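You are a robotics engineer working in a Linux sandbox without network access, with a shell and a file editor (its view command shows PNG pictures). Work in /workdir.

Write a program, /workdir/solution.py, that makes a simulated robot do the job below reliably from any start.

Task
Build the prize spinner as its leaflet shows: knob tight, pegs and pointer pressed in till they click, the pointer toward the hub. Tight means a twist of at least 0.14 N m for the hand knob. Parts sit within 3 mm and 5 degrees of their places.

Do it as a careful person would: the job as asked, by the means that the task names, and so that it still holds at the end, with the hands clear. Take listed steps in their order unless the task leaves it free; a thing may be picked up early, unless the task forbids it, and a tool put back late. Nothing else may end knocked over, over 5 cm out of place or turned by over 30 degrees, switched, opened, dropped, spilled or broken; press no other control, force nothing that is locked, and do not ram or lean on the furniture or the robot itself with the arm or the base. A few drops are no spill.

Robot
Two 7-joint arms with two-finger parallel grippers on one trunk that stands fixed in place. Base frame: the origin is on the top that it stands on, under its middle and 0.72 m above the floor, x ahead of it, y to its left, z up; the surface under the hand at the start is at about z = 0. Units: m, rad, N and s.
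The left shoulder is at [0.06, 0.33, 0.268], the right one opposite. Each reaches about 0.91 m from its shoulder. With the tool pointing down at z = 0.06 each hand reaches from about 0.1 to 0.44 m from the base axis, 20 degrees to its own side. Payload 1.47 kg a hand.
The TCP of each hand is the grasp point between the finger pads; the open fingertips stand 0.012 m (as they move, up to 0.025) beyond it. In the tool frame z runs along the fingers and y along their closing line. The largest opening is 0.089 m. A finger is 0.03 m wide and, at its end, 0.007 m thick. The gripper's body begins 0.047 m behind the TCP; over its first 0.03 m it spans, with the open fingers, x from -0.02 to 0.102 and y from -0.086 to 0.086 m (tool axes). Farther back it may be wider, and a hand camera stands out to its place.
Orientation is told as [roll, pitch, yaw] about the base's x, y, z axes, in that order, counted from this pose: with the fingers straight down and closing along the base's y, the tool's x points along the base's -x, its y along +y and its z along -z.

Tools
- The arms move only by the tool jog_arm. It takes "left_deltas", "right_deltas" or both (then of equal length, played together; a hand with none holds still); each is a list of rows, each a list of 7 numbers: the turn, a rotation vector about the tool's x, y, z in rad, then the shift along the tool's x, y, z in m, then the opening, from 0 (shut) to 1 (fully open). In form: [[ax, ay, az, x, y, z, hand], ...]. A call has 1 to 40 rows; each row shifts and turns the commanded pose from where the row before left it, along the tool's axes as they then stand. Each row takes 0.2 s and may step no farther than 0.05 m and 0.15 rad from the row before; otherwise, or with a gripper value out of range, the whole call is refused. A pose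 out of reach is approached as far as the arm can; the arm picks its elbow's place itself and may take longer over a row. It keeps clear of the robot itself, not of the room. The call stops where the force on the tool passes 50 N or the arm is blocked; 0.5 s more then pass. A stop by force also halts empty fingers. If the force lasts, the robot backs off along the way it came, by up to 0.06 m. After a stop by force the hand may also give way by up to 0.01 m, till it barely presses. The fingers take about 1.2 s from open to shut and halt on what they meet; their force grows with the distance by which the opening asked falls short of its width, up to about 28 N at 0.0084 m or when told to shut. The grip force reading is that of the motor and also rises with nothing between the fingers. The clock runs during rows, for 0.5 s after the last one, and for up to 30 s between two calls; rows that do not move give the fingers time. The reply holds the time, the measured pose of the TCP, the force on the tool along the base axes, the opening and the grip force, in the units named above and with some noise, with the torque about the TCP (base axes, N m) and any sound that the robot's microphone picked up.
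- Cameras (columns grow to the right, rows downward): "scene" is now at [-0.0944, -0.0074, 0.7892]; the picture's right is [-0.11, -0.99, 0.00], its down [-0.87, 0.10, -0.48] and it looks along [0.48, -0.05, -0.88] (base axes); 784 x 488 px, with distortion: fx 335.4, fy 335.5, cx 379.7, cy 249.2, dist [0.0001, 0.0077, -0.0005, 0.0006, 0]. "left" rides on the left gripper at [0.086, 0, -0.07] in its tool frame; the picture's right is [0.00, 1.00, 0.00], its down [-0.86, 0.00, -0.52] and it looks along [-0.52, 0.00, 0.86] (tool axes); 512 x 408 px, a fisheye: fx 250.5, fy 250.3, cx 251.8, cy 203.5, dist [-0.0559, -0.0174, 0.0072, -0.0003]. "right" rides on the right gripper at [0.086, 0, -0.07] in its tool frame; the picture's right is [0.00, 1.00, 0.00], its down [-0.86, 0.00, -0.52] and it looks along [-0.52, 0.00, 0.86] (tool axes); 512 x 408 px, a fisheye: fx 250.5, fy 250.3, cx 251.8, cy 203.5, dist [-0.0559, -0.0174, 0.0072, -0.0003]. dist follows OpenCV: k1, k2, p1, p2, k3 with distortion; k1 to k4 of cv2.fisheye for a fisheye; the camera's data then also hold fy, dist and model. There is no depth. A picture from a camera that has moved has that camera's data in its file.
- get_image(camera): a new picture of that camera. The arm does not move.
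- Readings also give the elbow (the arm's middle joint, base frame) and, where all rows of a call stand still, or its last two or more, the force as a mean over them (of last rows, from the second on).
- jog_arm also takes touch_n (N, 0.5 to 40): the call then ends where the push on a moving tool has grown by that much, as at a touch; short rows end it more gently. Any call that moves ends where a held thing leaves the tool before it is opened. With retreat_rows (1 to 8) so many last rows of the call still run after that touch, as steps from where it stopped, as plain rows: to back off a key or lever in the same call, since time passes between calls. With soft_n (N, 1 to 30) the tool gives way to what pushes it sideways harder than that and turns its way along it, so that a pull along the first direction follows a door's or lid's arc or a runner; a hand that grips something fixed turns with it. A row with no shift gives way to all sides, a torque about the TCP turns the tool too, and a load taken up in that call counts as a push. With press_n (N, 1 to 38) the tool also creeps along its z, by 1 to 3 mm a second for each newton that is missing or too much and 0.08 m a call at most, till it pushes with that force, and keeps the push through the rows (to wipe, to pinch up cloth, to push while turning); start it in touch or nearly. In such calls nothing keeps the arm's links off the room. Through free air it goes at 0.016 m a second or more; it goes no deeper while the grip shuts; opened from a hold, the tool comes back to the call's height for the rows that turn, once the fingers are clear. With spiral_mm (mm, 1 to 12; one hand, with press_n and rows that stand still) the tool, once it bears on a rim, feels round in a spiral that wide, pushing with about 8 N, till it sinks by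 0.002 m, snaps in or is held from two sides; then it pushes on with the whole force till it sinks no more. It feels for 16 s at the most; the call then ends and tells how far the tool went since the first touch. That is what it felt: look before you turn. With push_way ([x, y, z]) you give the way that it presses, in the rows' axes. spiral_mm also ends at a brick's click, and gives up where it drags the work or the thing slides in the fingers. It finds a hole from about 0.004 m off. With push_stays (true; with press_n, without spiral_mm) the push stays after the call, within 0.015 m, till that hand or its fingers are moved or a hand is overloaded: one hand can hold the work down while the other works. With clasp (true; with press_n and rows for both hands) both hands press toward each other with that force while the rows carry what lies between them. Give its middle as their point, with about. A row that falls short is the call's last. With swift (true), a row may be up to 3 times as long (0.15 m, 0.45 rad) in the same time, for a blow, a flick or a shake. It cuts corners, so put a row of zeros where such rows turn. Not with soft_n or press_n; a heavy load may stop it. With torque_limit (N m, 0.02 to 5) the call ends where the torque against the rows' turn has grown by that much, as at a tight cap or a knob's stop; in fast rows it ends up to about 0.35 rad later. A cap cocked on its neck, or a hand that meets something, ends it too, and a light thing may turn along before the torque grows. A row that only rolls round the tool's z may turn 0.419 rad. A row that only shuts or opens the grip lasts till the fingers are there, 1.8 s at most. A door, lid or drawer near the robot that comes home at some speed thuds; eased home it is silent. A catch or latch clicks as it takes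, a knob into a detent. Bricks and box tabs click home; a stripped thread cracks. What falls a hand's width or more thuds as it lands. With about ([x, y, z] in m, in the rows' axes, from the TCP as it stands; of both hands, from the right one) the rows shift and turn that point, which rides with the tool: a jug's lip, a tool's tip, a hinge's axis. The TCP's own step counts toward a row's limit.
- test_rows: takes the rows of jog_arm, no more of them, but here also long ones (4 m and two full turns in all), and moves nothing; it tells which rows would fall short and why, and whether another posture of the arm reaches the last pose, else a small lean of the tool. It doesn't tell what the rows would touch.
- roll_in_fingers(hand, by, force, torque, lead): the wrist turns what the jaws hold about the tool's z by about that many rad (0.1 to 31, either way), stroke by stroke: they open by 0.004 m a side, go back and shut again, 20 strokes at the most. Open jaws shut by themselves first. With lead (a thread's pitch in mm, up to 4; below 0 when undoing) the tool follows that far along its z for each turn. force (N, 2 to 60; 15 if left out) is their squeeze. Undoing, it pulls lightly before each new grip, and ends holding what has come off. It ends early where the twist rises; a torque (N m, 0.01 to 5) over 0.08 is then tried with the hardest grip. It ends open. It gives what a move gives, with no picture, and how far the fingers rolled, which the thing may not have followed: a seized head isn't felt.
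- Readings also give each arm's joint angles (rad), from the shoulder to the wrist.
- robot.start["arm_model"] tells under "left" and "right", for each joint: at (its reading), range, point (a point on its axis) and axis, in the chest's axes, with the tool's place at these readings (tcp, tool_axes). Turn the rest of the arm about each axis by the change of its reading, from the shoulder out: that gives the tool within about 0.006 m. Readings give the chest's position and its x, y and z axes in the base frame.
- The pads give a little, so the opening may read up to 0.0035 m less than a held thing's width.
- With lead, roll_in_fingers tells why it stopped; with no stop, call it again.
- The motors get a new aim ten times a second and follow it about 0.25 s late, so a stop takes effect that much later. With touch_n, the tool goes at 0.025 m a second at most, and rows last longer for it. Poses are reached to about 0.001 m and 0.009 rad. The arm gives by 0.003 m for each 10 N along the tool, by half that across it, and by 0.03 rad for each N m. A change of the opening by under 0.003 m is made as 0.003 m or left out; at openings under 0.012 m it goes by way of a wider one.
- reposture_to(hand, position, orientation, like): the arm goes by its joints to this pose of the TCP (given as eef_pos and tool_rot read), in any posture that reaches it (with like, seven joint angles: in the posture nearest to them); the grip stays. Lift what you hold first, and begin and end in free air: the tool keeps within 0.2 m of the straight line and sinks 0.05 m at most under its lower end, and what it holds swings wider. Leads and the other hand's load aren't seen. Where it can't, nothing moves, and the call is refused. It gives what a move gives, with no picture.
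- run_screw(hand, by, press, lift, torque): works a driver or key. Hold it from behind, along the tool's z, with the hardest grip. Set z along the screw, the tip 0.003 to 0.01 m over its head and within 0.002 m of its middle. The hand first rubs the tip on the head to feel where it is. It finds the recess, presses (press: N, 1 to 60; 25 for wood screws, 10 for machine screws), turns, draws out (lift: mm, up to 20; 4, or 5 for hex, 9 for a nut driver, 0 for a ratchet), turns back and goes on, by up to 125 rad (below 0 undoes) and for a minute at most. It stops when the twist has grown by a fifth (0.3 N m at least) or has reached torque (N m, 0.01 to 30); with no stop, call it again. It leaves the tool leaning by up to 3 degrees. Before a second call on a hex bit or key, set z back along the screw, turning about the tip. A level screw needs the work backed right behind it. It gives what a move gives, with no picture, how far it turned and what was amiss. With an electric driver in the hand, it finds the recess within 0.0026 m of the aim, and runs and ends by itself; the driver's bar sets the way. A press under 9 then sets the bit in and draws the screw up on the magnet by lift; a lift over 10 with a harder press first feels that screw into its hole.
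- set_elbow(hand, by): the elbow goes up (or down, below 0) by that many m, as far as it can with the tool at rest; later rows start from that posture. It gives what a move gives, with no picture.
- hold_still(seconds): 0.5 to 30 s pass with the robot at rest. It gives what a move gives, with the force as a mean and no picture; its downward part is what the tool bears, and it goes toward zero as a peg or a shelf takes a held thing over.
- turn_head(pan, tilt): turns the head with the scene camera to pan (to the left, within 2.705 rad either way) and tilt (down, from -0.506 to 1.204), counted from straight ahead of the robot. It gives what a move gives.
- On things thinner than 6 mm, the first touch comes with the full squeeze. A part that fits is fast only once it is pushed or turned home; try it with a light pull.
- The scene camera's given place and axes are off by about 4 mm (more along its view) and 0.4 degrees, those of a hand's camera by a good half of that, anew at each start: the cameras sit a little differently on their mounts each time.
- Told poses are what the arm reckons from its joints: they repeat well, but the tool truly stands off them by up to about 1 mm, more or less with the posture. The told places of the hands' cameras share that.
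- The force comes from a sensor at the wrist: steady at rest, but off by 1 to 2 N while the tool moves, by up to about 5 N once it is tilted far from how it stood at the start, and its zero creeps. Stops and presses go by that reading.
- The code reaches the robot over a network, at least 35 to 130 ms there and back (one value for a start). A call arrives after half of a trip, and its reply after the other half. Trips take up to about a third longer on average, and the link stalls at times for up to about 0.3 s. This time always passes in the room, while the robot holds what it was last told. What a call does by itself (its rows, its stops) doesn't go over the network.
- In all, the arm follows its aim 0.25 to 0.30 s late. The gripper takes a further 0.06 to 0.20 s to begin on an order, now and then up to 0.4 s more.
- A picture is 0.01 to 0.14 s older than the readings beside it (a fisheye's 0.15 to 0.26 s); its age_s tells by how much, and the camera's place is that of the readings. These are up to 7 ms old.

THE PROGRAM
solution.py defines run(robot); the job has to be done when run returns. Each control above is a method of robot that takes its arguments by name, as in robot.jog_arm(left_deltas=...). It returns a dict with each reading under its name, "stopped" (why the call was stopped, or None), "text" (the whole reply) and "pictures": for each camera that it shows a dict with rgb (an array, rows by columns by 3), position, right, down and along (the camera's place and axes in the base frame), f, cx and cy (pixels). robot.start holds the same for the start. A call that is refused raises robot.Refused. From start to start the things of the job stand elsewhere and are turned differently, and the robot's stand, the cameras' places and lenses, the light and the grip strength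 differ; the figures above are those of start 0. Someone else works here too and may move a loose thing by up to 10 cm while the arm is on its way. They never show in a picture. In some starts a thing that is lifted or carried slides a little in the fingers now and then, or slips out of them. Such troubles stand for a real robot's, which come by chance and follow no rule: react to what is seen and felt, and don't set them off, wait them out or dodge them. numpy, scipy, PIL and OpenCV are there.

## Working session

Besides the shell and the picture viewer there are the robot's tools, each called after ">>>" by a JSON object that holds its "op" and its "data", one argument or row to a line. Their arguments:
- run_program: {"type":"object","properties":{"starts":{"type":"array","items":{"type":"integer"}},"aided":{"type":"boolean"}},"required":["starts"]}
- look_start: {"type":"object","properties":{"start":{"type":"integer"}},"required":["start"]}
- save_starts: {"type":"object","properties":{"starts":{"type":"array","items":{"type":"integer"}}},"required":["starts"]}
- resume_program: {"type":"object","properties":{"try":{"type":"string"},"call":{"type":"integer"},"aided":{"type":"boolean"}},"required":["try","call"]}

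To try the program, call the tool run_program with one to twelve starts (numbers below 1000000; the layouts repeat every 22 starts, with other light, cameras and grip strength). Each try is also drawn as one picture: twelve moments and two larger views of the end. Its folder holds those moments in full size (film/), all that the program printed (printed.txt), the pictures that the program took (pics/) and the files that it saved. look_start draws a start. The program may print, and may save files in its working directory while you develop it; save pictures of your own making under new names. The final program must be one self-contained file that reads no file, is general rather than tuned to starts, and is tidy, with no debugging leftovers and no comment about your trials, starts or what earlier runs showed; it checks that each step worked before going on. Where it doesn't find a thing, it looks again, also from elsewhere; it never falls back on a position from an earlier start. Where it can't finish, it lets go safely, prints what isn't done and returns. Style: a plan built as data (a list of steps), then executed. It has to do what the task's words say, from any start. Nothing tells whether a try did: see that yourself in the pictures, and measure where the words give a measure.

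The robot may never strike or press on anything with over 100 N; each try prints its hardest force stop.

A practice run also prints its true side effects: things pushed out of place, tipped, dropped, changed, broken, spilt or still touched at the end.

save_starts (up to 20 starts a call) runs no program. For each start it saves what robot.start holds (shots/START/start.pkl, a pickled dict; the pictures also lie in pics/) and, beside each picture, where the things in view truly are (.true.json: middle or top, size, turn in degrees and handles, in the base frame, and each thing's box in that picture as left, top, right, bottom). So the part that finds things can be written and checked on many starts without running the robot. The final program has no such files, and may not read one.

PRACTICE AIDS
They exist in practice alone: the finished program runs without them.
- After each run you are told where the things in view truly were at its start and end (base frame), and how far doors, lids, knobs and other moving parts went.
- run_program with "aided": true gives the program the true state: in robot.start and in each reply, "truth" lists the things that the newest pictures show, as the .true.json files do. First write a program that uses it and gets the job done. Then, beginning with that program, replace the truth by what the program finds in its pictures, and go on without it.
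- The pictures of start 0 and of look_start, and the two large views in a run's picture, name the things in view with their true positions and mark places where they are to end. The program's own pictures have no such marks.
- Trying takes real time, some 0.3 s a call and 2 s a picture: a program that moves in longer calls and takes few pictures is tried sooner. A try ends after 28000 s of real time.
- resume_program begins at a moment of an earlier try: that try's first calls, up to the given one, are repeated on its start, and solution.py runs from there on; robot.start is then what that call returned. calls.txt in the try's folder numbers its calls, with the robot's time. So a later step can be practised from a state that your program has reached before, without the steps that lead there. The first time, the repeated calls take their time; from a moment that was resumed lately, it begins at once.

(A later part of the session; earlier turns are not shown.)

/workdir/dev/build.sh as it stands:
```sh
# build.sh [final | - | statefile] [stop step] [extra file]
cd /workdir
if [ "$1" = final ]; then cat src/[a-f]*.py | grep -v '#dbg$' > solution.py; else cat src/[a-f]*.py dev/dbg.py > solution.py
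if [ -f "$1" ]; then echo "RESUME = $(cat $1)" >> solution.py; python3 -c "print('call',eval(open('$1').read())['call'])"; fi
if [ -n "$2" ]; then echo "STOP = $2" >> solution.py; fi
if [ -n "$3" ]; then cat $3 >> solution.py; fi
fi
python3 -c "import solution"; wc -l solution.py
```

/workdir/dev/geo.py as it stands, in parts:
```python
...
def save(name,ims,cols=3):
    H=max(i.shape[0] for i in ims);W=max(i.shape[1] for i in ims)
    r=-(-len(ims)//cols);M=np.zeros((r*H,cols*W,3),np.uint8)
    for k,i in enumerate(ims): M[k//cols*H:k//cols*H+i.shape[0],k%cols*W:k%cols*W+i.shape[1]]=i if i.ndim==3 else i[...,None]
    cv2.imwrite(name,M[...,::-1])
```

```bash
cd /workdir && sh dev/build.sh final && python3 dev/lint.py; cp solution.py final_v12.py; rm -rf src_v12; cp -r src src_v12; grep -c dbg solution.py; grep -n 'print(' solution.py; md5sum solution.py
```

```text
1948 solution.py
once: ['__matmul__', 'run']
undefined set()
['print(f"{name}: {trouble}")', 'print("Not done: " + "; ".join(left.name for left in PLAN[number:]))', 'print("The spinner is built.")']
0
1924:        print(f"{name}: {trouble}")
1946:            print("Not done: " + "; ".join(left.name for left in PLAN[number:]))
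1948:    print("The spinner is built.")
28ec62afcbd547797729afff49657777  solution.py
```

>>> {"op": "run_program", "data": {
  "starts": [1046,1047,1048,1049,1050,1051,1052,1053,1054,1055,1056,1057]
}}

```text
start 1046: the program ran to its end; ended at 979 s after 595 calls; force stops 0; side effects: none; picture: runs/084_start1046/film.png
truly, at the start (base frame, m): spinner plinth middle [0.297, -0.074, 0.055], turned -89.0 degrees; axle collar middle [0.215, 0.33, 0.019], turned -89.0 degrees; thrust bearing middle [0.216, 0.255, 0.017], turned -89.0 degrees; thick washer middle [0.368, -0.391, 0.022], turned -89.0 degrees; painted wheel middle [0.389, 0.281, 0.026], turned -89.0 degrees; wheel peg middle [0.22, -0.22, 0.029], turned 1.0 degrees; wheel peg middle [0.221, -0.278, 0.029], turned 1.0 degrees; wheel peg middle [0.222, -0.336, 0.029], turned 1.0 degrees; wheel peg middle [0.223, -0.394, 0.029], turned 1.0 degrees; wheel peg middle [0.28, -0.219, 0.029], turned 1.0 degrees; wheel peg middle [0.281, -0.277, 0.029], turned 1.0 degrees; wheel peg middle [0.282, -0.335, 0.029], turned 1.0 degrees; wheel peg middle [0.283, -0.393, 0.029], turned 1.0 degrees; hand knob middle [0.366, -0.313, 0.023], turned 1.0 degrees; wheel pointer middle [0.363, -0.233, 0.046], turned -89.0 degrees; spinner board middle [0.336, -0.023, 0.013], turned -89.0 degrees
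truly, at the end (base frame, m): spinner plinth middle [0.297, -0.074, 0.055], turned -89.0 degrees; thick washer middle [0.272, -0.074, 0.088], turned -142.0 degrees; painted wheel middle [0.272, -0.074, 0.072], turned -90.0 degrees; wheel peg middle [0.197, -0.044, 0.076], turned -96.0 degrees; wheel peg middle [0.241, -0.148, 0.075], turned 49.0 degrees; wheel peg middle [0.197, -0.105, 0.076], turned -25.0 degrees; wheel peg middle [0.346, -0.105, 0.075], turned 146.0 degrees; wheel peg middle [0.346, -0.043, 0.076], turned 125.0 degrees; wheel peg middle [0.241, 0.0, 0.076], turned -112.0 degrees; wheel peg middle [0.303, -0.149, 0.076], turned 72.0 degrees; wheel peg middle [0.302, 0.0, 0.076], turned -128.0 degrees; hand knob middle [0.272, -0.075, 0.102], turned 99.0 degrees; wheel pointer middle [0.378, -0.073, 0.056], turned -90.0 degrees; spinner board middle [0.336, -0.023, 0.013], turned -89.0 degrees; leaflet middle [0.625, -0.342, 0.133], turned -90.0 degrees; leaflet middle [0.632, 0.17, 0.133], turned -90.0 degrees
The spinner is built.

start 1047: the program ran to its end; ended at 1028 s after 644 calls; force stops 0; side effects: none; picture: runs/084_start1047/film.png
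truly, at the start (base frame, m): spinner plinth middle [0.318, -0.079, 0.055], turned -91.0 degrees; axle collar middle [0.249, 0.327, 0.019], turned -91.0 degrees; thrust bearing middle [0.248, 0.252, 0.017], turned -91.0 degrees; thick washer middle [0.379, -0.398, 0.022], turned -91.0 degrees; painted wheel middle [0.421, 0.273, 0.026], turned -91.0 degrees; wheel peg middle [0.236, -0.223, 0.029], turned -1.0 degrees; wheel peg middle [0.236, -0.281, 0.029], turned -1.0 degrees; wheel peg middle [0.235, -0.339, 0.029], turned -1.0 degrees; wheel peg middle [0.234, -0.397, 0.029], turned -1.0 degrees; wheel peg middle [0.296, -0.223, 0.029], turned -1.0 degrees; wheel peg middle [0.296, -0.281, 0.029], turned -1.0 degrees; wheel peg middle [0.295, -0.339, 0.029], turned -1.0 degrees; wheel peg middle [0.294, -0.397, 0.029], turned -1.0 degrees; hand knob middle [0.38, -0.32, 0.023], turned -1.0 degrees; wheel pointer middle [0.38, -0.24, 0.046], turned -91.0 degrees; spinner board middle [0.359, -0.029, 0.013], turned -91.0 degrees
truly, at the end (base frame, m): spinner plinth middle [0.318, -0.079, 0.055], turned -91.0 degrees; thick washer middle [0.293, -0.078, 0.088], turned -145.0 degrees; painted wheel middle [0.293, -0.078, 0.072], turned -91.0 degrees; wheel peg middle [0.22, -0.046, 0.076], turned -98.0 degrees; wheel peg middle [0.218, -0.107, 0.075], turned -26.0 degrees; wheel peg middle [0.261, -0.151, 0.075], turned 25.0 degrees; wheel peg middle [0.367, -0.111, 0.075], turned 142.0 degrees; wheel peg middle [0.326, -0.004, 0.075], turned -163.0 degrees; wheel peg middle [0.322, -0.153, 0.075], turned 66.0 degrees; wheel peg middle [0.368, -0.049, 0.076], turned 160.0 degrees; wheel peg middle [0.264, -0.003, 0.075], turned -83.0 degrees; hand knob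 middle [0.293, -0.078, 0.102], turned 94.0 degrees; wheel pointer middle [0.399, -0.08, 0.056], turned -90.0 degrees; spinner board middle [0.359, -0.029, 0.013], turned -91.0 degrees; leaflet middle [0.632, -0.27, 0.133], turned -90.0 degrees; leaflet middle [0.632, 0.17, 0.133], turned -90.0 degrees
The spinner is built.

start 1048: the program ran to its end; ended at 1099 s after 665 calls; force stops 0; side effects: none; picture: runs/084_start1048/film.png
truly, at the start (base frame, m): spinner plinth middle [0.313, -0.085, 0.055], turned -90.0 degrees; axle collar middle [0.235, 0.319, 0.019], turned -90.0 degrees; thrust bearing middle [0.236, 0.244, 0.017], turned -90.0 degrees; thick washer middle [0.381, -0.403, 0.022], turned -90.0 degrees; painted wheel middle [0.408, 0.268, 0.026], turned -90.0 degrees; wheel peg middle [0.235, -0.231, 0.029], turned 0.0 degrees; wheel peg middle [0.235, -0.289, 0.029], turned 0.0 degrees; wheel peg middle [0.236, -0.347, 0.029], turned 0.0 degrees; wheel peg middle [0.236, -0.405, 0.029], turned 0.0 degrees; wheel peg middle [0.295, -0.231, 0.029], turned 0.0 degrees; wheel peg middle [0.295, -0.289, 0.029], turned 0.0 degrees; wheel peg middle [0.296, -0.347, 0.029], turned 0.0 degrees; wheel peg middle [0.296, -0.405, 0.029], turned 0.0 degrees; hand knob middle [0.38, -0.325, 0.023], turned 0.0 degrees; wheel pointer middle [0.378, -0.245, 0.046], turned -90.0 degrees; spinner board middle [0.353, -0.035, 0.013], turned -90.0 degrees
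truly, at the end (base frame, m): spinner plinth middle [0.313, -0.086, 0.055], turned -89.0 degrees; thick washer middle [0.288, -0.086, 0.088], turned -123.0 degrees; painted wheel middle [0.288, -0.086, 0.072], turned -90.0 degrees; wheel peg middle [0.214, -0.055, 0.075], turned -95.0 degrees; wheel peg middle [0.214, -0.117, 0.076], turned -23.0 degrees; wheel peg middle [0.258, -0.16, 0.075], turned 51.0 degrees; wheel peg middle [0.363, -0.116, 0.076], turned 144.0 degrees; wheel peg middle [0.319, -0.011, 0.075], turned -159.0 degrees; wheel peg middle [0.319, -0.16, 0.076], turned 67.0 degrees; wheel peg middle [0.362, -0.055, 0.075], turned 172.0 degrees; wheel peg middle [0.257, -0.011, 0.076], turned -82.0 degrees; hand knob middle [0.288, -0.086, 0.102], turned 97.0 degrees; wheel pointer middle [0.394, -0.085, 0.056], turned -88.0 degrees; spinner board middle [0.353, -0.035, 0.013], turned -90.0 degrees; leaflet middle [0.632, 0.22, 0.133], turned -90.0 degrees; leaflet middle [0.634, -0.247, 0.133], turned -90.0 degrees
The spinner is built.

start 1049: the program ran to its end; ended at 1056 s after 650 calls; force stops 0; side effects: none; picture: runs/084_start1049/film.png
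truly, at the start (base frame, m): spinner plinth middle [0.3, -0.087, 0.055], turned -91.0 degrees; axle collar middle [0.234, 0.32, 0.019], turned -91.0 degrees; thrust bearing middle [0.233, 0.245, 0.017], turned -91.0 degrees; thick washer middle [0.358, -0.406, 0.022], turned -91.0 degrees; painted wheel middle [0.406, 0.264, 0.026], turned -91.0 degrees; wheel peg middle [0.217, -0.23, 0.029], turned -1.0 degrees; wheel peg middle [0.216, -0.288, 0.029], turned -1.0 degrees; wheel peg middle [0.215, -0.346, 0.029], turned -1.0 degrees; wheel peg middle [0.213, -0.404, 0.029], turned -1.0 degrees; wheel peg middle [0.277, -0.231, 0.029], turned -1.0 degrees; wheel peg middle [0.276, -0.289, 0.029], turned -1.0 degrees; wheel peg middle [0.275, -0.347, 0.029], turned -1.0 degrees; wheel peg middle [0.273, -0.405, 0.029], turned -1.0 degrees; hand knob middle [0.36, -0.328, 0.023], turned -1.0 degrees; wheel pointer middle [0.36, -0.248, 0.046], turned -91.0 degrees; spinner board middle [0.342, -0.038, 0.013], turned -91.0 degrees
truly, at the end (base frame, m): spinner plinth middle [0.301, -0.086, 0.055], turned -91.0 degrees; thick washer middle [0.276, -0.086, 0.088], turned -144.0 degrees; painted wheel middle [0.276, -0.086, 0.072], turned -91.0 degrees; wheel peg middle [0.247, -0.01, 0.075], turned -144.0 degrees; wheel peg middle [0.244, -0.159, 0.075], turned 19.0 degrees; wheel peg middle [0.201, -0.115, 0.075], turned -8.0 degrees; wheel peg middle [0.35, -0.118, 0.075], turned 141.0 degrees; wheel peg middle [0.309, -0.012, 0.076], turned -177.0 degrees; wheel peg middle [0.305, -0.161, 0.076], turned 66.0 degrees; wheel peg middle [0.351, -0.057, 0.075], turned 160.0 degrees; wheel peg middle [0.202, -0.053, 0.076], turned -40.0 degrees; hand knob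 middle [0.276, -0.086, 0.102], turned 96.0 degrees; wheel pointer middle [0.382, -0.089, 0.056], turned -89.0 degrees; spinner board middle [0.342, -0.038, 0.013], turned -91.0 degrees; leaflet middle [0.632, -0.27, 0.133], turned -90.0 degrees; leaflet middle [0.632, 0.17, 0.133], turned -90.0 degrees
The spinner is built.

start 1050: the program ran to its end; ended at 1028 s after 652 calls; force stops 0; side effects: none; picture: runs/084_start1050/film.png
truly, at the start (base frame, m): spinner plinth middle [0.301, -0.074, 0.055], turned -91.0 degrees; axle collar middle [0.234, 0.332, 0.019], turned -91.0 degrees; thrust bearing middle [0.232, 0.257, 0.017], turned -91.0 degrees; thick washer middle [0.36, -0.393, 0.022], turned -91.0 degrees; painted wheel middle [0.406, 0.277, 0.026], turned -91.0 degrees; wheel peg middle [0.218, -0.217, 0.029], turned -1.0 degrees; wheel peg middle [0.217, -0.275, 0.029], turned -1.0 degrees; wheel peg middle [0.216, -0.333, 0.029], turned -1.0 degrees; wheel peg middle [0.215, -0.391, 0.029], turned -1.0 degrees; wheel peg middle [0.278, -0.219, 0.029], turned -1.0 degrees; wheel peg middle [0.277, -0.277, 0.029], turned -1.0 degrees; wheel peg middle [0.276, -0.335, 0.029], turned -1.0 degrees; wheel peg middle [0.275, -0.393, 0.029], turned -1.0 degrees; hand knob middle [0.361, -0.315, 0.023], turned -1.0 degrees; wheel pointer middle [0.361, -0.235, 0.046], turned -91.0 degrees; spinner board middle [0.342, -0.025, 0.013], turned -91.0 degrees
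truly, at the end (base frame, m): spinner plinth middle [0.3, -0.074, 0.055], turned -91.0 degrees; thick washer middle [0.275, -0.074, 0.088], turned -146.0 degrees; painted wheel middle [0.275, -0.073, 0.072], turned -92.0 degrees; wheel peg middle [0.308, 0.0, 0.076], turned 171.0 degrees; wheel peg middle [0.243, -0.147, 0.076], turned 20.0 degrees; wheel peg middle [0.2, -0.102, 0.076], turned -21.0 degrees; wheel peg middle [0.349, -0.106, 0.076], turned 141.0 degrees; wheel peg middle [0.351, -0.045, 0.076], turned 132.0 degrees; wheel peg middle [0.202, -0.041, 0.075], turned -68.0 degrees; wheel peg middle [0.304, -0.148, 0.075], turned 71.0 degrees; wheel peg middle [0.247, 0.002, 0.076], turned -86.0 degrees; hand knob middle [0.275, -0.074, 0.102], turned 97.0 degrees; wheel pointer middle [0.382, -0.076, 0.056], turned -90.0 degrees; spinner board middle [0.342, -0.025, 0.013], turned -91.0 degrees; leaflet middle [0.627, -0.279, 0.133], turned -90.0 degrees; leaflet middle [0.632, 0.17, 0.133], turned -90.0 degrees
The spinner is built.

start 1051: the program ran to its end; ended at 1061 s after 667 calls; force stops 0; side effects: none; picture: runs/084_start1051/film.png
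truly, at the start (base frame, m): spinner plinth middle [0.313, -0.079, 0.055], turned -91.0 degrees; axle collar middle [0.243, 0.327, 0.019], turned -91.0 degrees; thrust bearing middle [0.242, 0.252, 0.017], turned -91.0 degrees; thick washer middle [0.374, -0.398, 0.022], turned -91.0 degrees; painted wheel middle [0.415, 0.273, 0.026], turned -91.0 degrees; wheel peg middle [0.231, -0.223, 0.029], turned -1.0 degrees; wheel peg middle [0.23, -0.281, 0.029], turned -1.0 degrees; wheel peg middle [0.229, -0.339, 0.029], turned -1.0 degrees; wheel peg middle [0.229, -0.397, 0.029], turned -1.0 degrees; wheel peg middle [0.291, -0.224, 0.029], turned -1.0 degrees; wheel peg middle [0.29, -0.282, 0.029], turned -1.0 degrees; wheel peg middle [0.289, -0.34, 0.029], turned -1.0 degrees; wheel peg middle [0.289, -0.398, 0.029], turned -1.0 degrees; hand knob middle [0.375, -0.32, 0.023], turned -1.0 degrees; wheel pointer middle [0.374, -0.24, 0.046], turned -91.0 degrees; leaflet middle [0.632, 0.17, 0.133], turned -90.0 degrees
truly, at the end (base frame, m): spinner plinth middle [0.312, -0.08, 0.055], turned -91.0 degrees; thick washer middle [0.287, -0.079, 0.088], turned -148.0 degrees; painted wheel middle [0.287, -0.079, 0.072], turned -92.0 degrees; wheel peg middle [0.259, -0.004, 0.075], turned -142.0 degrees; wheel peg middle [0.254, -0.152, 0.075], turned 20.0 degrees; wheel peg middle [0.214, -0.046, 0.076], turned -67.0 degrees; wheel peg middle [0.361, -0.112, 0.075], turned 143.0 degrees; wheel peg middle [0.362, -0.05, 0.076], turned 140.0 degrees; wheel peg middle [0.212, -0.108, 0.076], turned -25.0 degrees; wheel peg middle [0.316, -0.154, 0.076], turned 71.0 degrees; wheel peg middle [0.32, -0.005, 0.075], turned -130.0 degrees; hand knob middle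 [0.287, -0.079, 0.102], turned 94.0 degrees; wheel pointer middle [0.394, -0.082, 0.056], turned -89.0 degrees; spinner board middle [0.353, -0.03, 0.013], turned -91.0 degrees; leaflet middle [0.632, -0.27, 0.133], turned -90.0 degrees; leaflet middle [0.632, 0.17, 0.133], turned -90.0 degrees
The spinner is built.

start 1052: the program ran to its end; ended at 1107 s after 672 calls; force stops 0; side effects: none; picture: runs/084_start1052/film.png
truly, at the start (base frame, m): spinner plinth middle [0.3, -0.078, 0.055], turned -89.0 degrees; axle collar middle [0.218, 0.325, 0.019], turned -89.0 degrees; thrust bearing middle [0.219, 0.25, 0.017], turned -89.0 degrees; thick washer middle [0.371, -0.395, 0.022], turned -89.0 degrees; painted wheel middle [0.392, 0.276, 0.026], turned -89.0 degrees; wheel peg middle [0.223, -0.225, 0.029], turned 1.0 degrees; wheel peg middle [0.224, -0.283, 0.029], turned 1.0 degrees; wheel peg middle [0.225, -0.341, 0.029], turned 1.0 degrees; wheel peg middle [0.226, -0.399, 0.029], turned 1.0 degrees; wheel peg middle [0.283, -0.224, 0.029], turned 1.0 degrees; wheel peg middle [0.284, -0.282, 0.029], turned 1.0 degrees; wheel peg middle [0.285, -0.34, 0.029], turned 1.0 degrees; wheel peg middle [0.286, -0.398, 0.029], turned 1.0 degrees; hand knob middle [0.369, -0.317, 0.023], turned 1.0 degrees; wheel pointer middle [0.366, -0.237, 0.046], turned -89.0 degrees; leaflet middle [0.632, 0.17, 0.133], turned -90.0 degrees
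truly, at the end (base frame, m): spinner plinth middle [0.299, -0.079, 0.055], turned -89.0 degrees; thick washer middle [0.275, -0.079, 0.088], turned -148.0 degrees; painted wheel middle [0.275, -0.079, 0.072], turned -90.0 degrees; wheel peg middle [0.244, -0.004, 0.076], turned -141.0 degrees; wheel peg middle [0.244, -0.153, 0.075], turned 20.0 degrees; wheel peg middle [0.201, -0.048, 0.075], turned -33.0 degrees; wheel peg middle [0.349, -0.11, 0.076], turned 143.0 degrees; wheel peg middle [0.349, -0.048, 0.075], turned 162.0 degrees; wheel peg middle [0.2, -0.11, 0.076], turned -22.0 degrees; wheel peg middle [0.306, -0.153, 0.076], turned 59.0 degrees; wheel peg middle [0.306, -0.004, 0.076], turned -127.0 degrees; hand knob middle [0.274, -0.079, 0.102], turned 99.0 degrees; wheel pointer middle [0.381, -0.078, 0.056], turned -89.0 degrees; spinner board middle [0.339, -0.028, 0.013], turned -89.0 degrees; leaflet middle [0.63, -0.273, 0.133], turned -88.0 degrees; leaflet middle [0.632, 0.17, 0.133], turned -90.0 degrees
put the bearing on the axle: the bearing slipped out of the fingers
put the wheel on the axle: the wheel slipped out of the fingers
The spinner is built.

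start 1053: the program ran to its end; ended at 1188 s after 734 calls; force stops 0; side effects: none; picture: runs/084_start1053/film.png
truly, at the start (base frame, m): spinner plinth middle [0.308, -0.078, 0.055], turned -91.0 degrees; axle collar middle [0.242, 0.328, 0.019], turned -91.0 degrees; thrust bearing middle [0.241, 0.253, 0.017], turned -91.0 degrees; thick washer middle [0.366, -0.398, 0.022], turned -91.0 degrees; painted wheel middle [0.414, 0.272, 0.026], turned -91.0 degrees; wheel peg middle [0.225, -0.221, 0.029], turned -1.0 degrees; wheel peg middle [0.224, -0.279, 0.029], turned -1.0 degrees; wheel peg middle [0.222, -0.337, 0.029], turned -1.0 degrees; wheel peg middle [0.221, -0.395, 0.029], turned -1.0 degrees; wheel peg middle [0.285, -0.223, 0.029], turned -1.0 degrees; wheel peg middle [0.284, -0.281, 0.029], turned -1.0 degrees; wheel peg middle [0.282, -0.339, 0.029], turned -1.0 degrees; wheel peg middle [0.281, -0.397, 0.029], turned -1.0 degrees; hand knob middle [0.368, -0.32, 0.023], turned -1.0 degrees; wheel pointer middle [0.368, -0.24, 0.046], turned -91.0 degrees; spinner board middle [0.349, -0.029, 0.013], turned -91.0 degrees
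truly, at the end (base frame, m): spinner plinth middle [0.307, -0.082, 0.055], turned -90.0 degrees; thick washer middle [0.282, -0.082, 0.088], turned -149.0 degrees; painted wheel middle [0.282, -0.081, 0.072], turned -92.0 degrees; wheel peg middle [0.254, -0.006, 0.076], turned -140.0 degrees; wheel peg middle [0.249, -0.155, 0.076], turned 17.0 degrees; wheel peg middle [0.209, -0.048, 0.076], turned -68.0 degrees; wheel peg middle [0.356, -0.115, 0.075], turned 142.0 degrees; wheel peg middle [0.358, -0.053, 0.075], turned 139.0 degrees; wheel peg middle [0.207, -0.11, 0.076], turned -24.0 degrees; wheel peg middle [0.311, -0.157, 0.076], turned 71.0 degrees; wheel peg middle [0.316, -0.008, 0.076], turned -130.0 degrees; hand knob middle [0.282, -0.082, 0.102], turned 96.0 degrees; wheel pointer middle [0.389, -0.082, 0.056], turned -93.0 degrees; spinner board middle [0.349, -0.029, 0.013], turned -91.0 degrees; leaflet middle [0.632, 0.22, 0.133], turned -90.0 degrees; leaflet middle [0.632, -0.22, 0.133], turned -90.0 degrees
The spinner is built.

start 1054: the program ran to its end; ended at 995 s after 604 calls; force stops 0; side effects: none; picture: runs/084_start1054/film.png
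truly, at the start (base frame, m): spinner plinth middle [0.311, -0.09, 0.055], turned -90.0 degrees; axle collar middle [0.236, 0.316, 0.019], turned -90.0 degrees; thrust bearing middle [0.236, 0.241, 0.017], turned -90.0 degrees; thick washer middle [0.376, -0.408, 0.022], turned -90.0 degrees; painted wheel middle [0.409, 0.263, 0.026], turned -90.0 degrees; wheel peg middle [0.231, -0.234, 0.029], turned 0.0 degrees; wheel peg middle [0.231, -0.292, 0.029], turned 0.0 degrees; wheel peg middle [0.231, -0.35, 0.029], turned 0.0 degrees; wheel peg middle [0.231, -0.408, 0.029], turned 0.0 degrees; wheel peg middle [0.291, -0.235, 0.029], turned 0.0 degrees; wheel peg middle [0.291, -0.293, 0.029], turned 0.0 degrees; wheel peg middle [0.291, -0.351, 0.029], turned 0.0 degrees; wheel peg middle [0.291, -0.409, 0.029], turned 0.0 degrees; hand knob middle [0.376, -0.33, 0.023], turned 0.0 degrees; wheel pointer middle [0.375, -0.25, 0.046], turned -90.0 degrees; leaflet middle [0.632, 0.17, 0.133], turned -90.0 degrees
truly, at the end (base frame, m): spinner plinth middle [0.312, -0.091, 0.055], turned -90.0 degrees; thick washer middle [0.287, -0.09, 0.088], turned -146.0 degrees; painted wheel middle [0.287, -0.09, 0.072], turned -90.0 degrees; wheel peg middle [0.361, -0.059, 0.075], turned 131.0 degrees; wheel peg middle [0.213, -0.121, 0.075], turned -23.0 degrees; wheel peg middle [0.212, -0.06, 0.075], turned -42.0 degrees; wheel peg middle [0.361, -0.121, 0.075], turned 145.0 degrees; wheel peg middle [0.317, -0.016, 0.076], turned -162.0 degrees; wheel peg middle [0.318, -0.164, 0.076], turned 70.0 degrees; wheel peg middle [0.256, -0.164, 0.076], turned 42.0 degrees; wheel peg middle [0.256, -0.016, 0.075], turned -82.0 degrees; hand knob middle [0.287, -0.091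, 0.102], turned 98.0 degrees; wheel pointer middle [0.393, -0.091, 0.056], turned -88.0 degrees; spinner board middle [0.351, -0.04, 0.013], turned -90.0 degrees; leaflet middle [0.632, -0.27, 0.133], turned -90.0 degrees; leaflet middle [0.632, 0.17, 0.133], turned -90.0 degrees
The spinner is built.

start 1055: the program ran to its end; ended at 1173 s after 692 calls; force stops 0; side effects: none; picture: runs/084_start1055/film.png
truly, at the start (base frame, m): spinner plinth middle [0.294, -0.077, 0.055], turned -91.0 degrees; axle collar middle [0.227, 0.33, 0.019], turned -91.0 degrees; thrust bearing middle [0.226, 0.255, 0.017], turned -91.0 degrees; thick washer middle [0.353, -0.396, 0.022], turned -91.0 degrees; painted wheel middle [0.399, 0.274, 0.026], turned -91.0 degrees; wheel peg middle [0.212, -0.22, 0.029], turned -1.0 degrees; wheel peg middle [0.21, -0.278, 0.029], turned -1.0 degrees; wheel peg middle [0.209, -0.336, 0.029], turned -1.0 degrees; wheel peg middle [0.208, -0.394, 0.029], turned -1.0 degrees; wheel peg middle [0.272, -0.221, 0.029], turned -1.0 degrees; wheel peg middle [0.27, -0.279, 0.029], turned -1.0 degrees; wheel peg middle [0.269, -0.337, 0.029], turned -1.0 degrees; wheel peg middle [0.268, -0.395, 0.029], turned -1.0 degrees; hand knob middle [0.355, -0.318, 0.023], turned -1.0 degrees; wheel pointer middle [0.355, -0.238, 0.046], turned -91.0 degrees; spinner board middle [0.335, -0.027, 0.013], turned -91.0 degrees
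truly, at the end (base frame, m): spinner plinth middle [0.294, -0.077, 0.055], turned -91.0 degrees; thick washer middle [0.269, -0.077, 0.088], turned -143.0 degrees; painted wheel middle [0.269, -0.076, 0.072], turned -91.0 degrees; wheel peg middle [0.24, -0.001, 0.076], turned -141.0 degrees; wheel peg middle [0.237, -0.15, 0.075], turned 20.0 degrees; wheel peg middle [0.301, -0.003, 0.075], turned -170.0 degrees; wheel peg middle [0.343, -0.109, 0.075], turned 141.0 degrees; wheel peg middle [0.195, -0.044, 0.075], turned -96.0 degrees; wheel peg middle [0.194, -0.106, 0.076], turned -25.0 degrees; wheel peg middle [0.299, -0.151, 0.076], turned 68.0 degrees; wheel peg middle [0.344, -0.047, 0.075], turned -174.0 degrees; hand knob middle [0.269, -0.077, 0.102], turned 97.0 degrees; wheel pointer middle [0.375, -0.079, 0.056], turned -92.0 degrees; spinner board middle [0.335, -0.028, 0.013], turned -91.0 degrees; leaflet middle [0.631, -0.281, 0.133], turned -92.0 degrees; leaflet middle [0.632, 0.17, 0.133], turned -90.0 degrees
put the wheel on the axle: the wheel did not slide onto the axle
The spinner is built.

start 1056: the program ran to its end; ended at 1167 s after 725 calls; force stops 0; side effects: none; picture: runs/084_start1056/film.png
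truly, at the start (base frame, m): spinner plinth middle [0.304, -0.084, 0.055], turned -91.0 degrees; axle collar middle [0.233, 0.322, 0.019], turned -91.0 degrees; thrust bearing middle [0.232, 0.247, 0.017], turned -91.0 degrees; thick washer middle [0.366, -0.402, 0.022], turned -91.0 degrees; painted wheel middle [0.405, 0.268, 0.026], turned -91.0 degrees; wheel peg middle [0.222, -0.228, 0.029], turned -1.0 degrees; wheel peg middle [0.222, -0.286, 0.029], turned -1.0 degrees; wheel peg middle [0.221, -0.344, 0.029], turned -1.0 degrees; wheel peg middle [0.221, -0.402, 0.029], turned -1.0 degrees; wheel peg middle [0.282, -0.228, 0.029], turned -1.0 degrees; wheel peg middle [0.282, -0.286, 0.029], turned -1.0 degrees; wheel peg middle [0.281, -0.344, 0.029], turned -1.0 degrees; wheel peg middle [0.281, -0.402, 0.029], turned -1.0 degrees; hand knob middle [0.367, -0.324, 0.023], turned -1.0 degrees; wheel pointer middle [0.366, -0.244, 0.046], turned -91.0 degrees; spinner board middle [0.344, -0.034, 0.013], turned -91.0 degrees
truly, at the end (base frame, m): spinner plinth middle [0.304, -0.083, 0.055], turned -91.0 degrees; thick washer middle [0.279, -0.083, 0.088], turned -144.0 degrees; painted wheel middle [0.279, -0.083, 0.072], turned -90.0 degrees; wheel peg middle [0.249, -0.008, 0.076], turned -142.0 degrees; wheel peg middle [0.205, -0.113, 0.076], turned -29.0 degrees; wheel peg middle [0.205, -0.052, 0.075], turned -65.0 degrees; wheel peg middle [0.354, -0.114, 0.076], turned 145.0 degrees; wheel peg middle [0.354, -0.052, 0.076], turned 142.0 degrees; wheel peg middle [0.248, -0.157, 0.076], turned 24.0 degrees; wheel peg middle [0.31, -0.157, 0.076], turned 72.0 degrees; wheel peg middle [0.31, -0.008, 0.076], turned -128.0 degrees; hand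 knob middle [0.279, -0.083, 0.102], turned 81.0 degrees; wheel pointer middle [0.385, -0.084, 0.056], turned -91.0 degrees; spinner board middle [0.344, -0.034, 0.013], turned -91.0 degrees; leaflet middle [0.626, -0.291, 0.133], turned -92.0 degrees; leaflet middle [0.632, 0.17, 0.133], turned -90.0 degrees
The spinner is built.

start 1057: the program ran to its end; ended at 1112 s after 693 calls; force stops 0; side effects: none; picture: runs/084_start1057/film.png
truly, at the start (base frame, m): spinner plinth middle [0.296, -0.073, 0.055], turned -91.0 degrees; axle collar middle [0.229, 0.334, 0.019], turned -91.0 degrees; thrust bearing middle [0.227, 0.259, 0.017], turned -91.0 degrees; thick washer middle [0.354, -0.392, 0.022], turned -91.0 degrees; painted wheel middle [0.401, 0.278, 0.026], turned -91.0 degrees; wheel peg middle [0.213, -0.216, 0.029], turned -1.0 degrees; wheel peg middle [0.211, -0.274, 0.029], turned -1.0 degrees; wheel peg middle [0.21, -0.332, 0.029], turned -1.0 degrees; wheel peg middle [0.209, -0.39, 0.029], turned -1.0 degrees; wheel peg middle [0.273, -0.217, 0.029], turned -1.0 degrees; wheel peg middle [0.271, -0.275, 0.029], turned -1.0 degrees; wheel peg middle [0.27, -0.333, 0.029], turned -1.0 degrees; wheel peg middle [0.269, -0.391, 0.029], turned -1.0 degrees; hand knob middle [0.356, -0.314, 0.023], turned -1.0 degrees; wheel pointer middle [0.356, -0.234, 0.046], turned -91.0 degrees; spinner board middle [0.337, -0.024, 0.013], turned -91.0 degrees
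truly, at the end (base frame, m): spinner plinth middle [0.295, -0.072, 0.055], turned -91.0 degrees; thick washer middle [0.27, -0.071, 0.088], turned -146.0 degrees; painted wheel middle [0.271, -0.071, 0.072], turned -92.0 degrees; wheel peg middle [0.197, -0.038, 0.075], turned -98.0 degrees; wheel peg middle [0.196, -0.1, 0.076], turned -26.0 degrees; wheel peg middle [0.303, 0.002, 0.075], turned -156.0 degrees; wheel peg middle [0.344, -0.104, 0.075], turned 142.0 degrees; wheel peg middle [0.346, -0.042, 0.076], turned 128.0 degrees; wheel peg middle [0.238, -0.144, 0.075], turned 20.0 degrees; wheel peg middle [0.299, -0.146, 0.075], turned 68.0 degrees; wheel peg middle [0.242, 0.004, 0.075], turned -86.0 degrees; hand knob middle [0.27, -0.071, 0.102], turned 80.0 degrees; wheel pointer middle [0.377, -0.074, 0.056], turned -89.0 degrees; spinner board middle [0.337, -0.024, 0.013], turned -91.0 degrees; leaflet middle [0.626, -0.294, 0.133], turned -90.0 degrees; leaflet middle [0.632, 0.17, 0.133], turned -90.0 degrees
put the wheel on the axle: the wheel did not slide onto the axle
press in the pointer: the pointer missed its socket
The spinner is built.
```

View /workdir/runs/084_start1046/film.png

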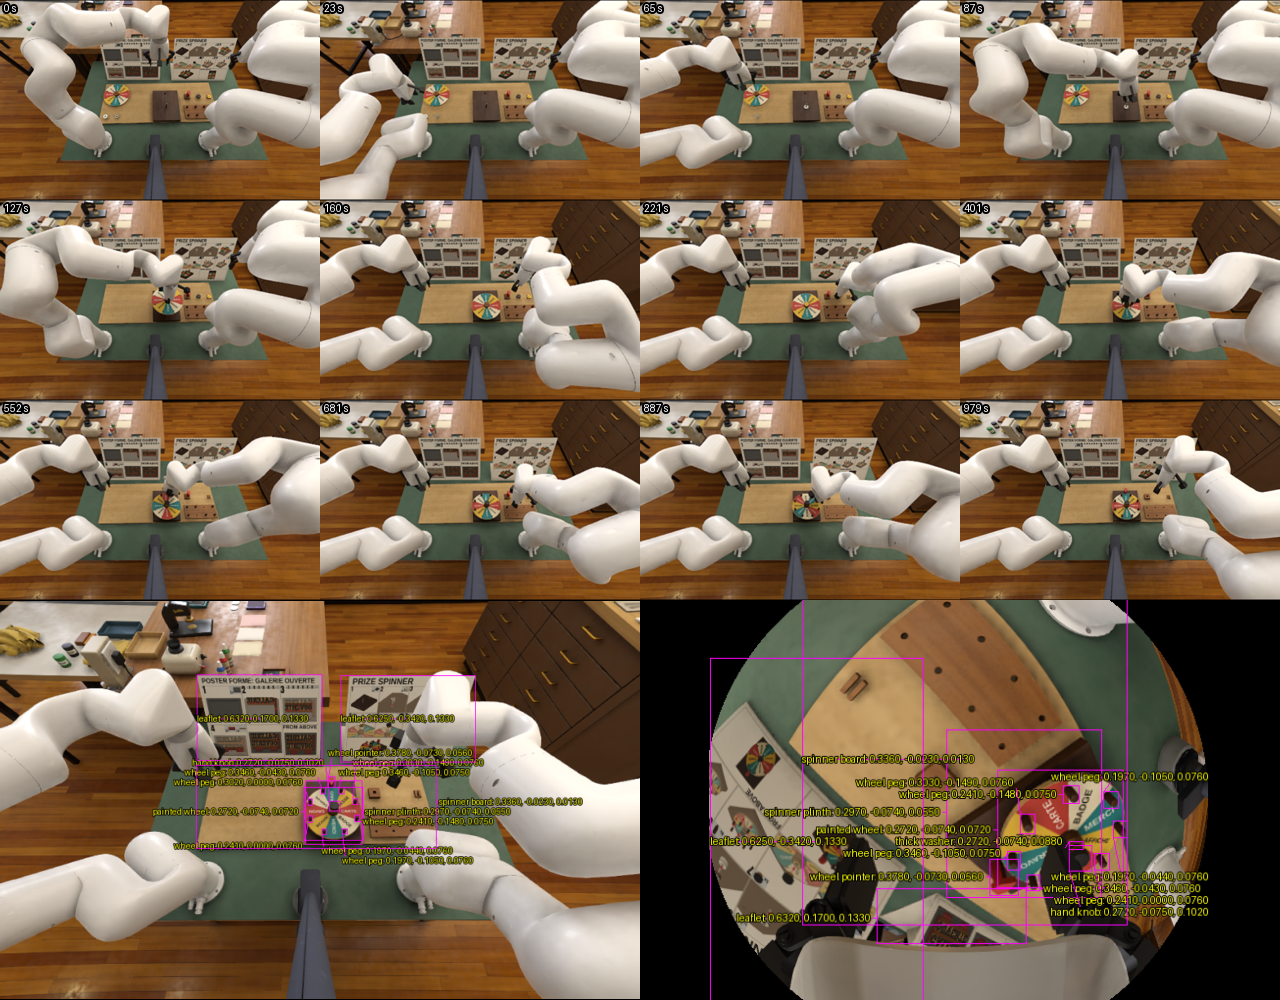

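```bash
cd /workdir && ls runs/084_start1046 runs/084_start1046/film; ls runs/084_start1046/pics | head -20; head -30 runs/084_start1046/calls.txt | cut -c1-200
```

```text
runs/084_start1046:
calls.txt
film
film.png
pics
printed.txt
solution.py

runs/084_start1046/film:
00_0s.png
01_23s.png
02_65s.png
03_87s.png
04_127s.png
05_160s.png
06_221s.png
07_401s.png
08_552s.png
09_681s.png
10_887s.png
11_979s.png
000_left.json
000_left.png
000_right.json
000_right.png
000_scene.json
000_scene.png
002_left.json
002_left.png
004_left.json
004_left.png
007_left.json
007_left.png
009_left.json
009_left.png
012_left.json
012_left.png
015_left.json
015_left.png
017_left.json
017_left.png
1 2.6 s jog_arm
2 3.1 s get_image
3 4.7 s jog_arm
4 5.2 s get_image
5 6.6 s jog_arm
6 7.2 s get_image
7 9.8 s jog_arm
8 10.3 s get_image
9 11.9 s jog_arm
10 12.4 s get_image
11 15.8 s jog_arm
12 16.3 s get_image
13 19.8 s jog_arm
14 20.4 s get_image
15 23.1 s jog_arm
16 23.6 s get_image
17 26.8 s jog_arm
18 27.8 s jog_arm
19 30.8 s jog_arm
20 31.6 s jog_arm
21 32.1 s get_image
22 33.2 s jog_arm
23 34.0 s jog_arm
24 36.2 s jog_arm
25 37.8 s jog_arm
26 38.3 s get_image
27 40.1 s jog_arm
28 43.9 s jog_arm
29 45.5 s jog_arm
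30 46.0 s get_image
```

```bash
cd /workdir && python3 - <<'E'
from PIL import Image
import glob
rows=[]
for s in (1046,1057,1052,1055):
    f=sorted(glob.glob(f'runs/084_start{s}/film/*.png'))
    ims=[Image.open(f[i]).convert('RGB') for i in (0,1,4,8)]
    w,h=ims[0].size
    rows.append([im.crop((int(w*.42),int(h*.12),int(w*.82),int(h*.5))) for im in ims])
w,h=rows[0][0].size
out=Image.new('RGB',(w*4,h*len(rows)))
for r,row in enumerate(rows):
    for c,im in enumerate(row): out.paste(im,(c*w,r*h))
out.save('/workdir/dev/leaf_cmp.png'); print(out.size)
E
```

```text
(1024, 608)
```

View /workdir/dev/leaf_cmp.png

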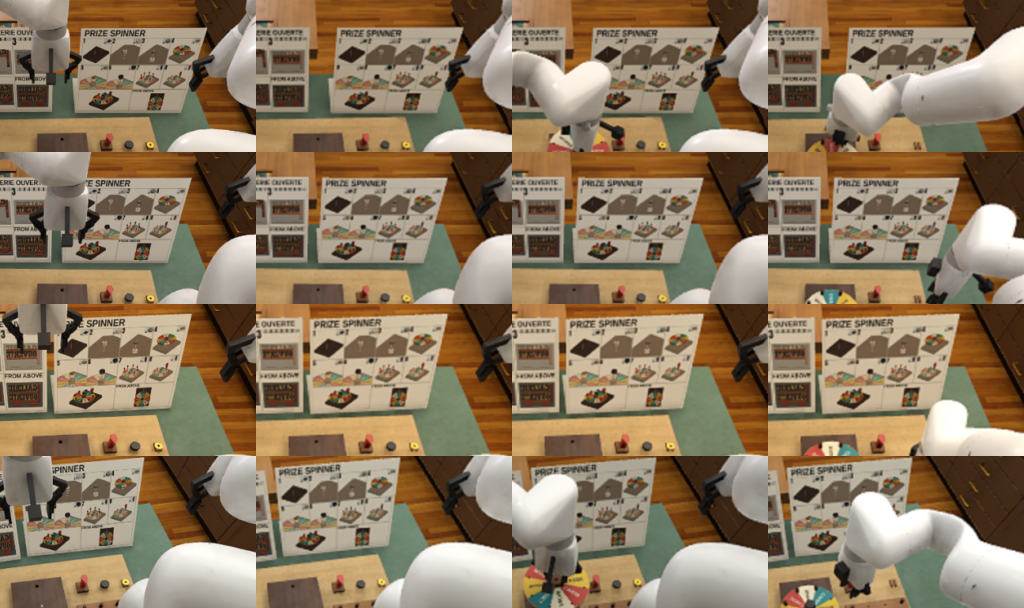

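```bash
cd /workdir && for s in 1034 1040 1041; do echo "## $s"; awk '/== screw the knob/{p=1} /== press in peg 1/{p=0} p' runs/083_start$s/printed.txt | grep -v -E 'found|grasp|follow' | cut -c1-190; done; grep -n 'def screw_on' -A48 src/e_work.py | head -80
```

```text
## 1034
== screw the knob tight (call 150, look 33, t 212)
   foot [ 366.7763 -323.921    12.1764]
  gripped 0.032 [-0.1835  0.0559  0.2   ]
   centred by -0.08316794024554319
   hold knob [ 0.236  -0.     -0.0001] [0. 0. 0.] sup 0.69 42 tw 0.24
   hold knob [-0.0068  0.      0.    ] [0. 0. 0.] sup 0.76 42 tw -0.01
  knob touch [-0.0269 -0.427  61.4667] [ 0.  -0.4  0.7]
  knob start [-0.1617 -0.2761 61.3671] [-1.1 -0.6  3. ] [-0.01  0.    0.04]
     tug 0.0 0.6
     tug 0.0 -2.4
   ~ 179 roll_in_fingers ['fingers rolled: 16.93', 'strokes: 6']
  rolled [ 0.2024 -0.1357 91.1241] None [ 0.  -0.4 -0.1] 5.850635534848626
   ~ 183 roll_in_fingers ['fingers rolled: 16.93', 'strokes: 6']
  rolled [ 0.9024 -0.0357 88.4241] None [0.2 0.3 0.4] 5.849067283765079
   ~ 187 roll_in_fingers ['fingers rolled: 2.723', 'strokes: 3', 'stopped: the twist at the wrist rose to the torque asked for']
  rolled [-0.0976 -0.5357 88.4241] the twist at the wrist rose to the torque asked for [0.1 0.  0.7] 1.913571053936358
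  twist 0.21 158.1363514561072 0.01
  seated knob [-0.061   0.0209 -0.4196] 0.8292682766914368
## 1040
== screw the knob tight (call 146, look 33, t 206)
   foot [ 383.6474 -334.4219   13.0595]
  gripped 0.0319 [-0.0897  0.5375  0.1   ]
   centred by -0.2669651093797909
   hold knob [1.1463 0.     0.0016] [0. 0. 0.] sup 0.70 42 tw 1.15
   hold knob [0.0084 0.     0.    ] [0. 0. 0.] sup 0.71 42 tw 0.01
  knob touch [ 0.0299 -0.1305 61.1706] [ 0.5 -0.9  0.5]
  knob start [-0.4688 -0.1911 61.0706] [-0.3 -1.2  3.4] [0.04 0.1  0.03]
     tug 0.0 0.5
     tug 0.0 -2.7
   ~ 175 roll_in_fingers ['fingers rolled: 16.93', 'strokes: 6']
  rolled [-0.2793  0.1799 88.9409] None [ 0.6 -0.3  0.3] 5.850612399782778
   ~ 179 roll_in_fingers ['fingers rolled: 16.93', 'strokes: 6']
  rolled [-0.5793  0.0799 86.5409] None [ 0.4 -0.5  0.3] 5.857201749255314
   ~ 183 roll_in_fingers ['fingers rolled: 2.705', 'strokes: 3', 'stopped: the twist at the wrist rose to the torque asked for']
  rolled [-0.8793  0.6799 86.2409] the twist at the wrist rose to the torque asked for [ 0.7 -0.6  0.2] 1.7891091414249687
  twist 0.13 147.70823310513632 -0.01
  twist 0.2 147.02068375097934 -0.01
  seated knob [-0.1928  0.1062  0.1345] 0.8536585569381714
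## 1041
== screw the knob tight (call 148, look 33, t 199)
   measured [ 364.6725 -314.1386   24.3968] tilt 9 way -98 sup 0.35
   foot [ 416.7401 -365.1202   12.6058]
  gripped 0.0318 [ 0.3398  0.1799 -0.4   ]
   centred by 0.5896036092668533
   hold knob [1.1786 0.     0.0017] [0. 0. 0.] sup 0.70 41 tw 1.18
   hold knob [0.0664 0.     0.0001] [0. 0. 0.] sup 0.63 41 tw 0.07
  knob touch [-0.442   0.463  60.8551] [ 1.7  1.3 -3.3]
  knob start [-0.6319  0.063  60.6615] [-1.1 -0.7  2.9] [-0.11  0.04  0.03]
     tug 0.0 0.4
     tug 0.0 -2.7
   ~ 193 roll_in_fingers ['fingers rolled: 16.755', 'strokes: 6']
  rolled [-0.9952  0.3036 88.0484] None [-0.1  0.3 -0.4] 6.026411213202947
   ~ 197 roll_in_fingers ['fingers rolled: 16.93', 'strokes: 6']
  rolled [-0.8952  0.3036 84.9484] None [ 0.1  0.5 -0.2] 5.851633865428192
   ~ 201 roll_in_fingers ['fingers rolled: 2.845', 'strokes: 3', 'stopped: the twist at the wrist rose to the torque asked for']
  rolled [-0.6952  0.4036 84.5484] the twist at the wrist rose to the torque asked for [-0.5  0.8 -0.3] 1.6377006118171789
  twist 0.22 143.29651537871885 -0.01
  seated knob [-0.1073 -0.1217 -0.6439] 0.8284277319908142
596:    def screw_on(self, hand, part):
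597-        """Starts the knob on the thread and turns it tight."""
598-        if part not in self.stack:
599-            self.stack_up(hand, part, self.start_thread)
600-        on_axle = level(self.plinth.at)
601-        for _ in range(6):
602-            height = min(hand.tool.at[2], self.seat(part).at[2] + 0.006 + part.grip_height + FINGERTIP)
603-            hand.travel(Pose(on_axle + UP * height, downward(hand.outward(on_axle) + 0.8)), part.width + 0.008)
604-            if hand.lost_at is not None:
605-                hand.grip(0.0)
606-                if abs(hand.width - part.width) > 4 * MM:
607-                    self.unstack(hand, part)
608-            hand.roll(by=25, force=15, torque=0.2, lead=1.0)
609-            print("  rolled", (hand.tool.at - self.plinth.at) / MM, hand.stopped, hand.force, hand.twist(hand.tool))  #dbg
610-            if hand.stopped:
611-                break
612-        hand.grip(0.0)
613-        idle = hand.torque[2]
614-        for _ in range(8):
615-            hand.jog([hand.aim.spun(-0.01)])
616-            twist = hand.torque[2] - idle
617-            print("  twist", twist, np.degrees(tool_yaw(hand.tool)), idle)  #dbg
618-            if twist > TIGHT:
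619-                break
620-        hand.ease()
621-        hand.grip(part.width + 0.012)
622-        if twist <= TIGHT:
623-            raise Trouble("the knob is not tight yet")
624-        self.check_seated(hand, part)
625-
626-    def hole_bearing(self, hole):
627-        """How far the hole lies anticlockwise from the station."""
628-        return wrap(self.wheel.yaw + bearing(HOLES[hole]) - self.plinth.yaw - STATION)
629-
630-    def empty_holes(self):
631-        return [hole for hole in range(len(HOLES)) if hole not in self.pegged]
632-
633-    def station_hole(self):
634-        return min(self.empty_holes(), key=lambda hole: abs(self.hole_bearing(hole)))
635-
636-    def over_hole(self, hand, point, tilt=ROCKING):
637-        """The tool's pose that holds the peg's end at point, its top tilted outward, with the camera outside."""
638-        outward = bearing(point - self.wheel.at)
639-        upright = Pose(point).spun(outward + math.pi - tool_yaw(hand.holding_at(Pose(point))))
640-        return hand.holding_at(Pose(point, turn(tilt * np.cross(UP, heading(outward))) @ upright.axes))
641-
642-    def aim_peg(self, hand):
643-        """Holds the peg over the next hole and sees both in one picture; gives the hole and its mouth."""
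644-        for _ in range(3):
```

```bash
cd /workdir && cat src/f_plan.py | grep -v '#dbg$'; sed -n 1,30p solution.py; grep -n -i -E 'start [0-9]|trial|earlier run|debug|TODO|open\(|truth|pickle|\.json' solution.py
```

```text
# ------------------------------------------------------------------ the plan

@dataclass
class Step:
    name: str
    side: str
    skill: object
    details: tuple = ()
    attempts: int = 8


PLAN = [
    Step("set up the left camera", "left", Workshop.prepare_left),
    Step("find the plinth", "left", Workshop.find_plinth),
    Step("put the collar on the axle", "left", Workshop.thread, (COLLAR,)),
    Step("put the bearing on the axle", "left", Workshop.thread, (BEARING,)),
    Step("put the wheel on the axle", "left", Workshop.thread, (WHEEL,)),
    Step("set up the right camera", "right", Workshop.prepare_right),
    Step("put the washer on the axle", "right", Workshop.thread, (WASHER,)),
    Step("screw the knob tight", "right", Workshop.screw_on, (KNOB,)),
    *[step for number in range(1, len(HOLES) + 1) for step in (
        Step(f"press in peg {number}", "right", Workshop.fit_peg, (PEG, number)),
        Step(f"turn the wheel on after peg {number}", "right", Workshop.turn_wheel))],
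    Step("check the pegs", "right", Workshop.check_pegs),
    Step("press in the pointer", "right", Workshop.fit_pointer, (POINTER,)),
    Step("have the spinner back in its place", "right", Workshop.slide_back),
    Step("look the spinner over", "right", Workshop.inspect),
    Step("clear the hand away", "right", Workshop.park),
]


def attempt(name, skill, shop, hand, *details):
    """Runs a skill; tells whether it worked."""
    try:
        skill(shop, hand, *details)
    except (Trouble, hand.robot.Refused) as trouble:
        print(f"{name}: {trouble}")
        return False
    return True


def carry_out(step, shop):
    hand = shop.hands[step.side]
    for number in range(step.attempts):
        if attempt(step.name, step.skill, shop, hand, *step.details):
            return True
        if number % 3 == 2:
            attempt("put back for a new grip", Workshop.put_back, shop, hand)
        attempt("look again", Workshop.recover, shop, hand)
    attempt("put back", Workshop.put_back, shop, hand)
    attempt("let go", Workshop.withdraw, shop, hand)
    return False


def run(robot):
    shop = Workshop(robot)
    for number, step in enumerate(PLAN):
        if not carry_out(step, shop):
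            print("Not done: " + "; ".join(left.name for left in PLAN[number:]))
            return
    print("The spinner is built.")
"""Builds the prize spinner with two arms, guided by the hand cameras.

The steps are listed in PLAN at the end of the file.  Units: m, rad, N, s.
"""
import math
import time
from dataclasses import dataclass, field, replace
from functools import cached_property

import cv2
import numpy as np
from scipy.ndimage import gaussian_filter1d
from scipy.spatial.transform import Rotation

MM = 0.001
Y, UP = np.eye(3)[1:]
TOOL_DOWN = np.diag([-1.0, 1.0, -1.0])


class Trouble(Exception):
    """A step cannot be carried on."""


# ------------------------------------------------------------------ geometry

def turn(vector):
    return Rotation.from_rotvec(vector).as_matrix()


def turn_vector(matrix):
```

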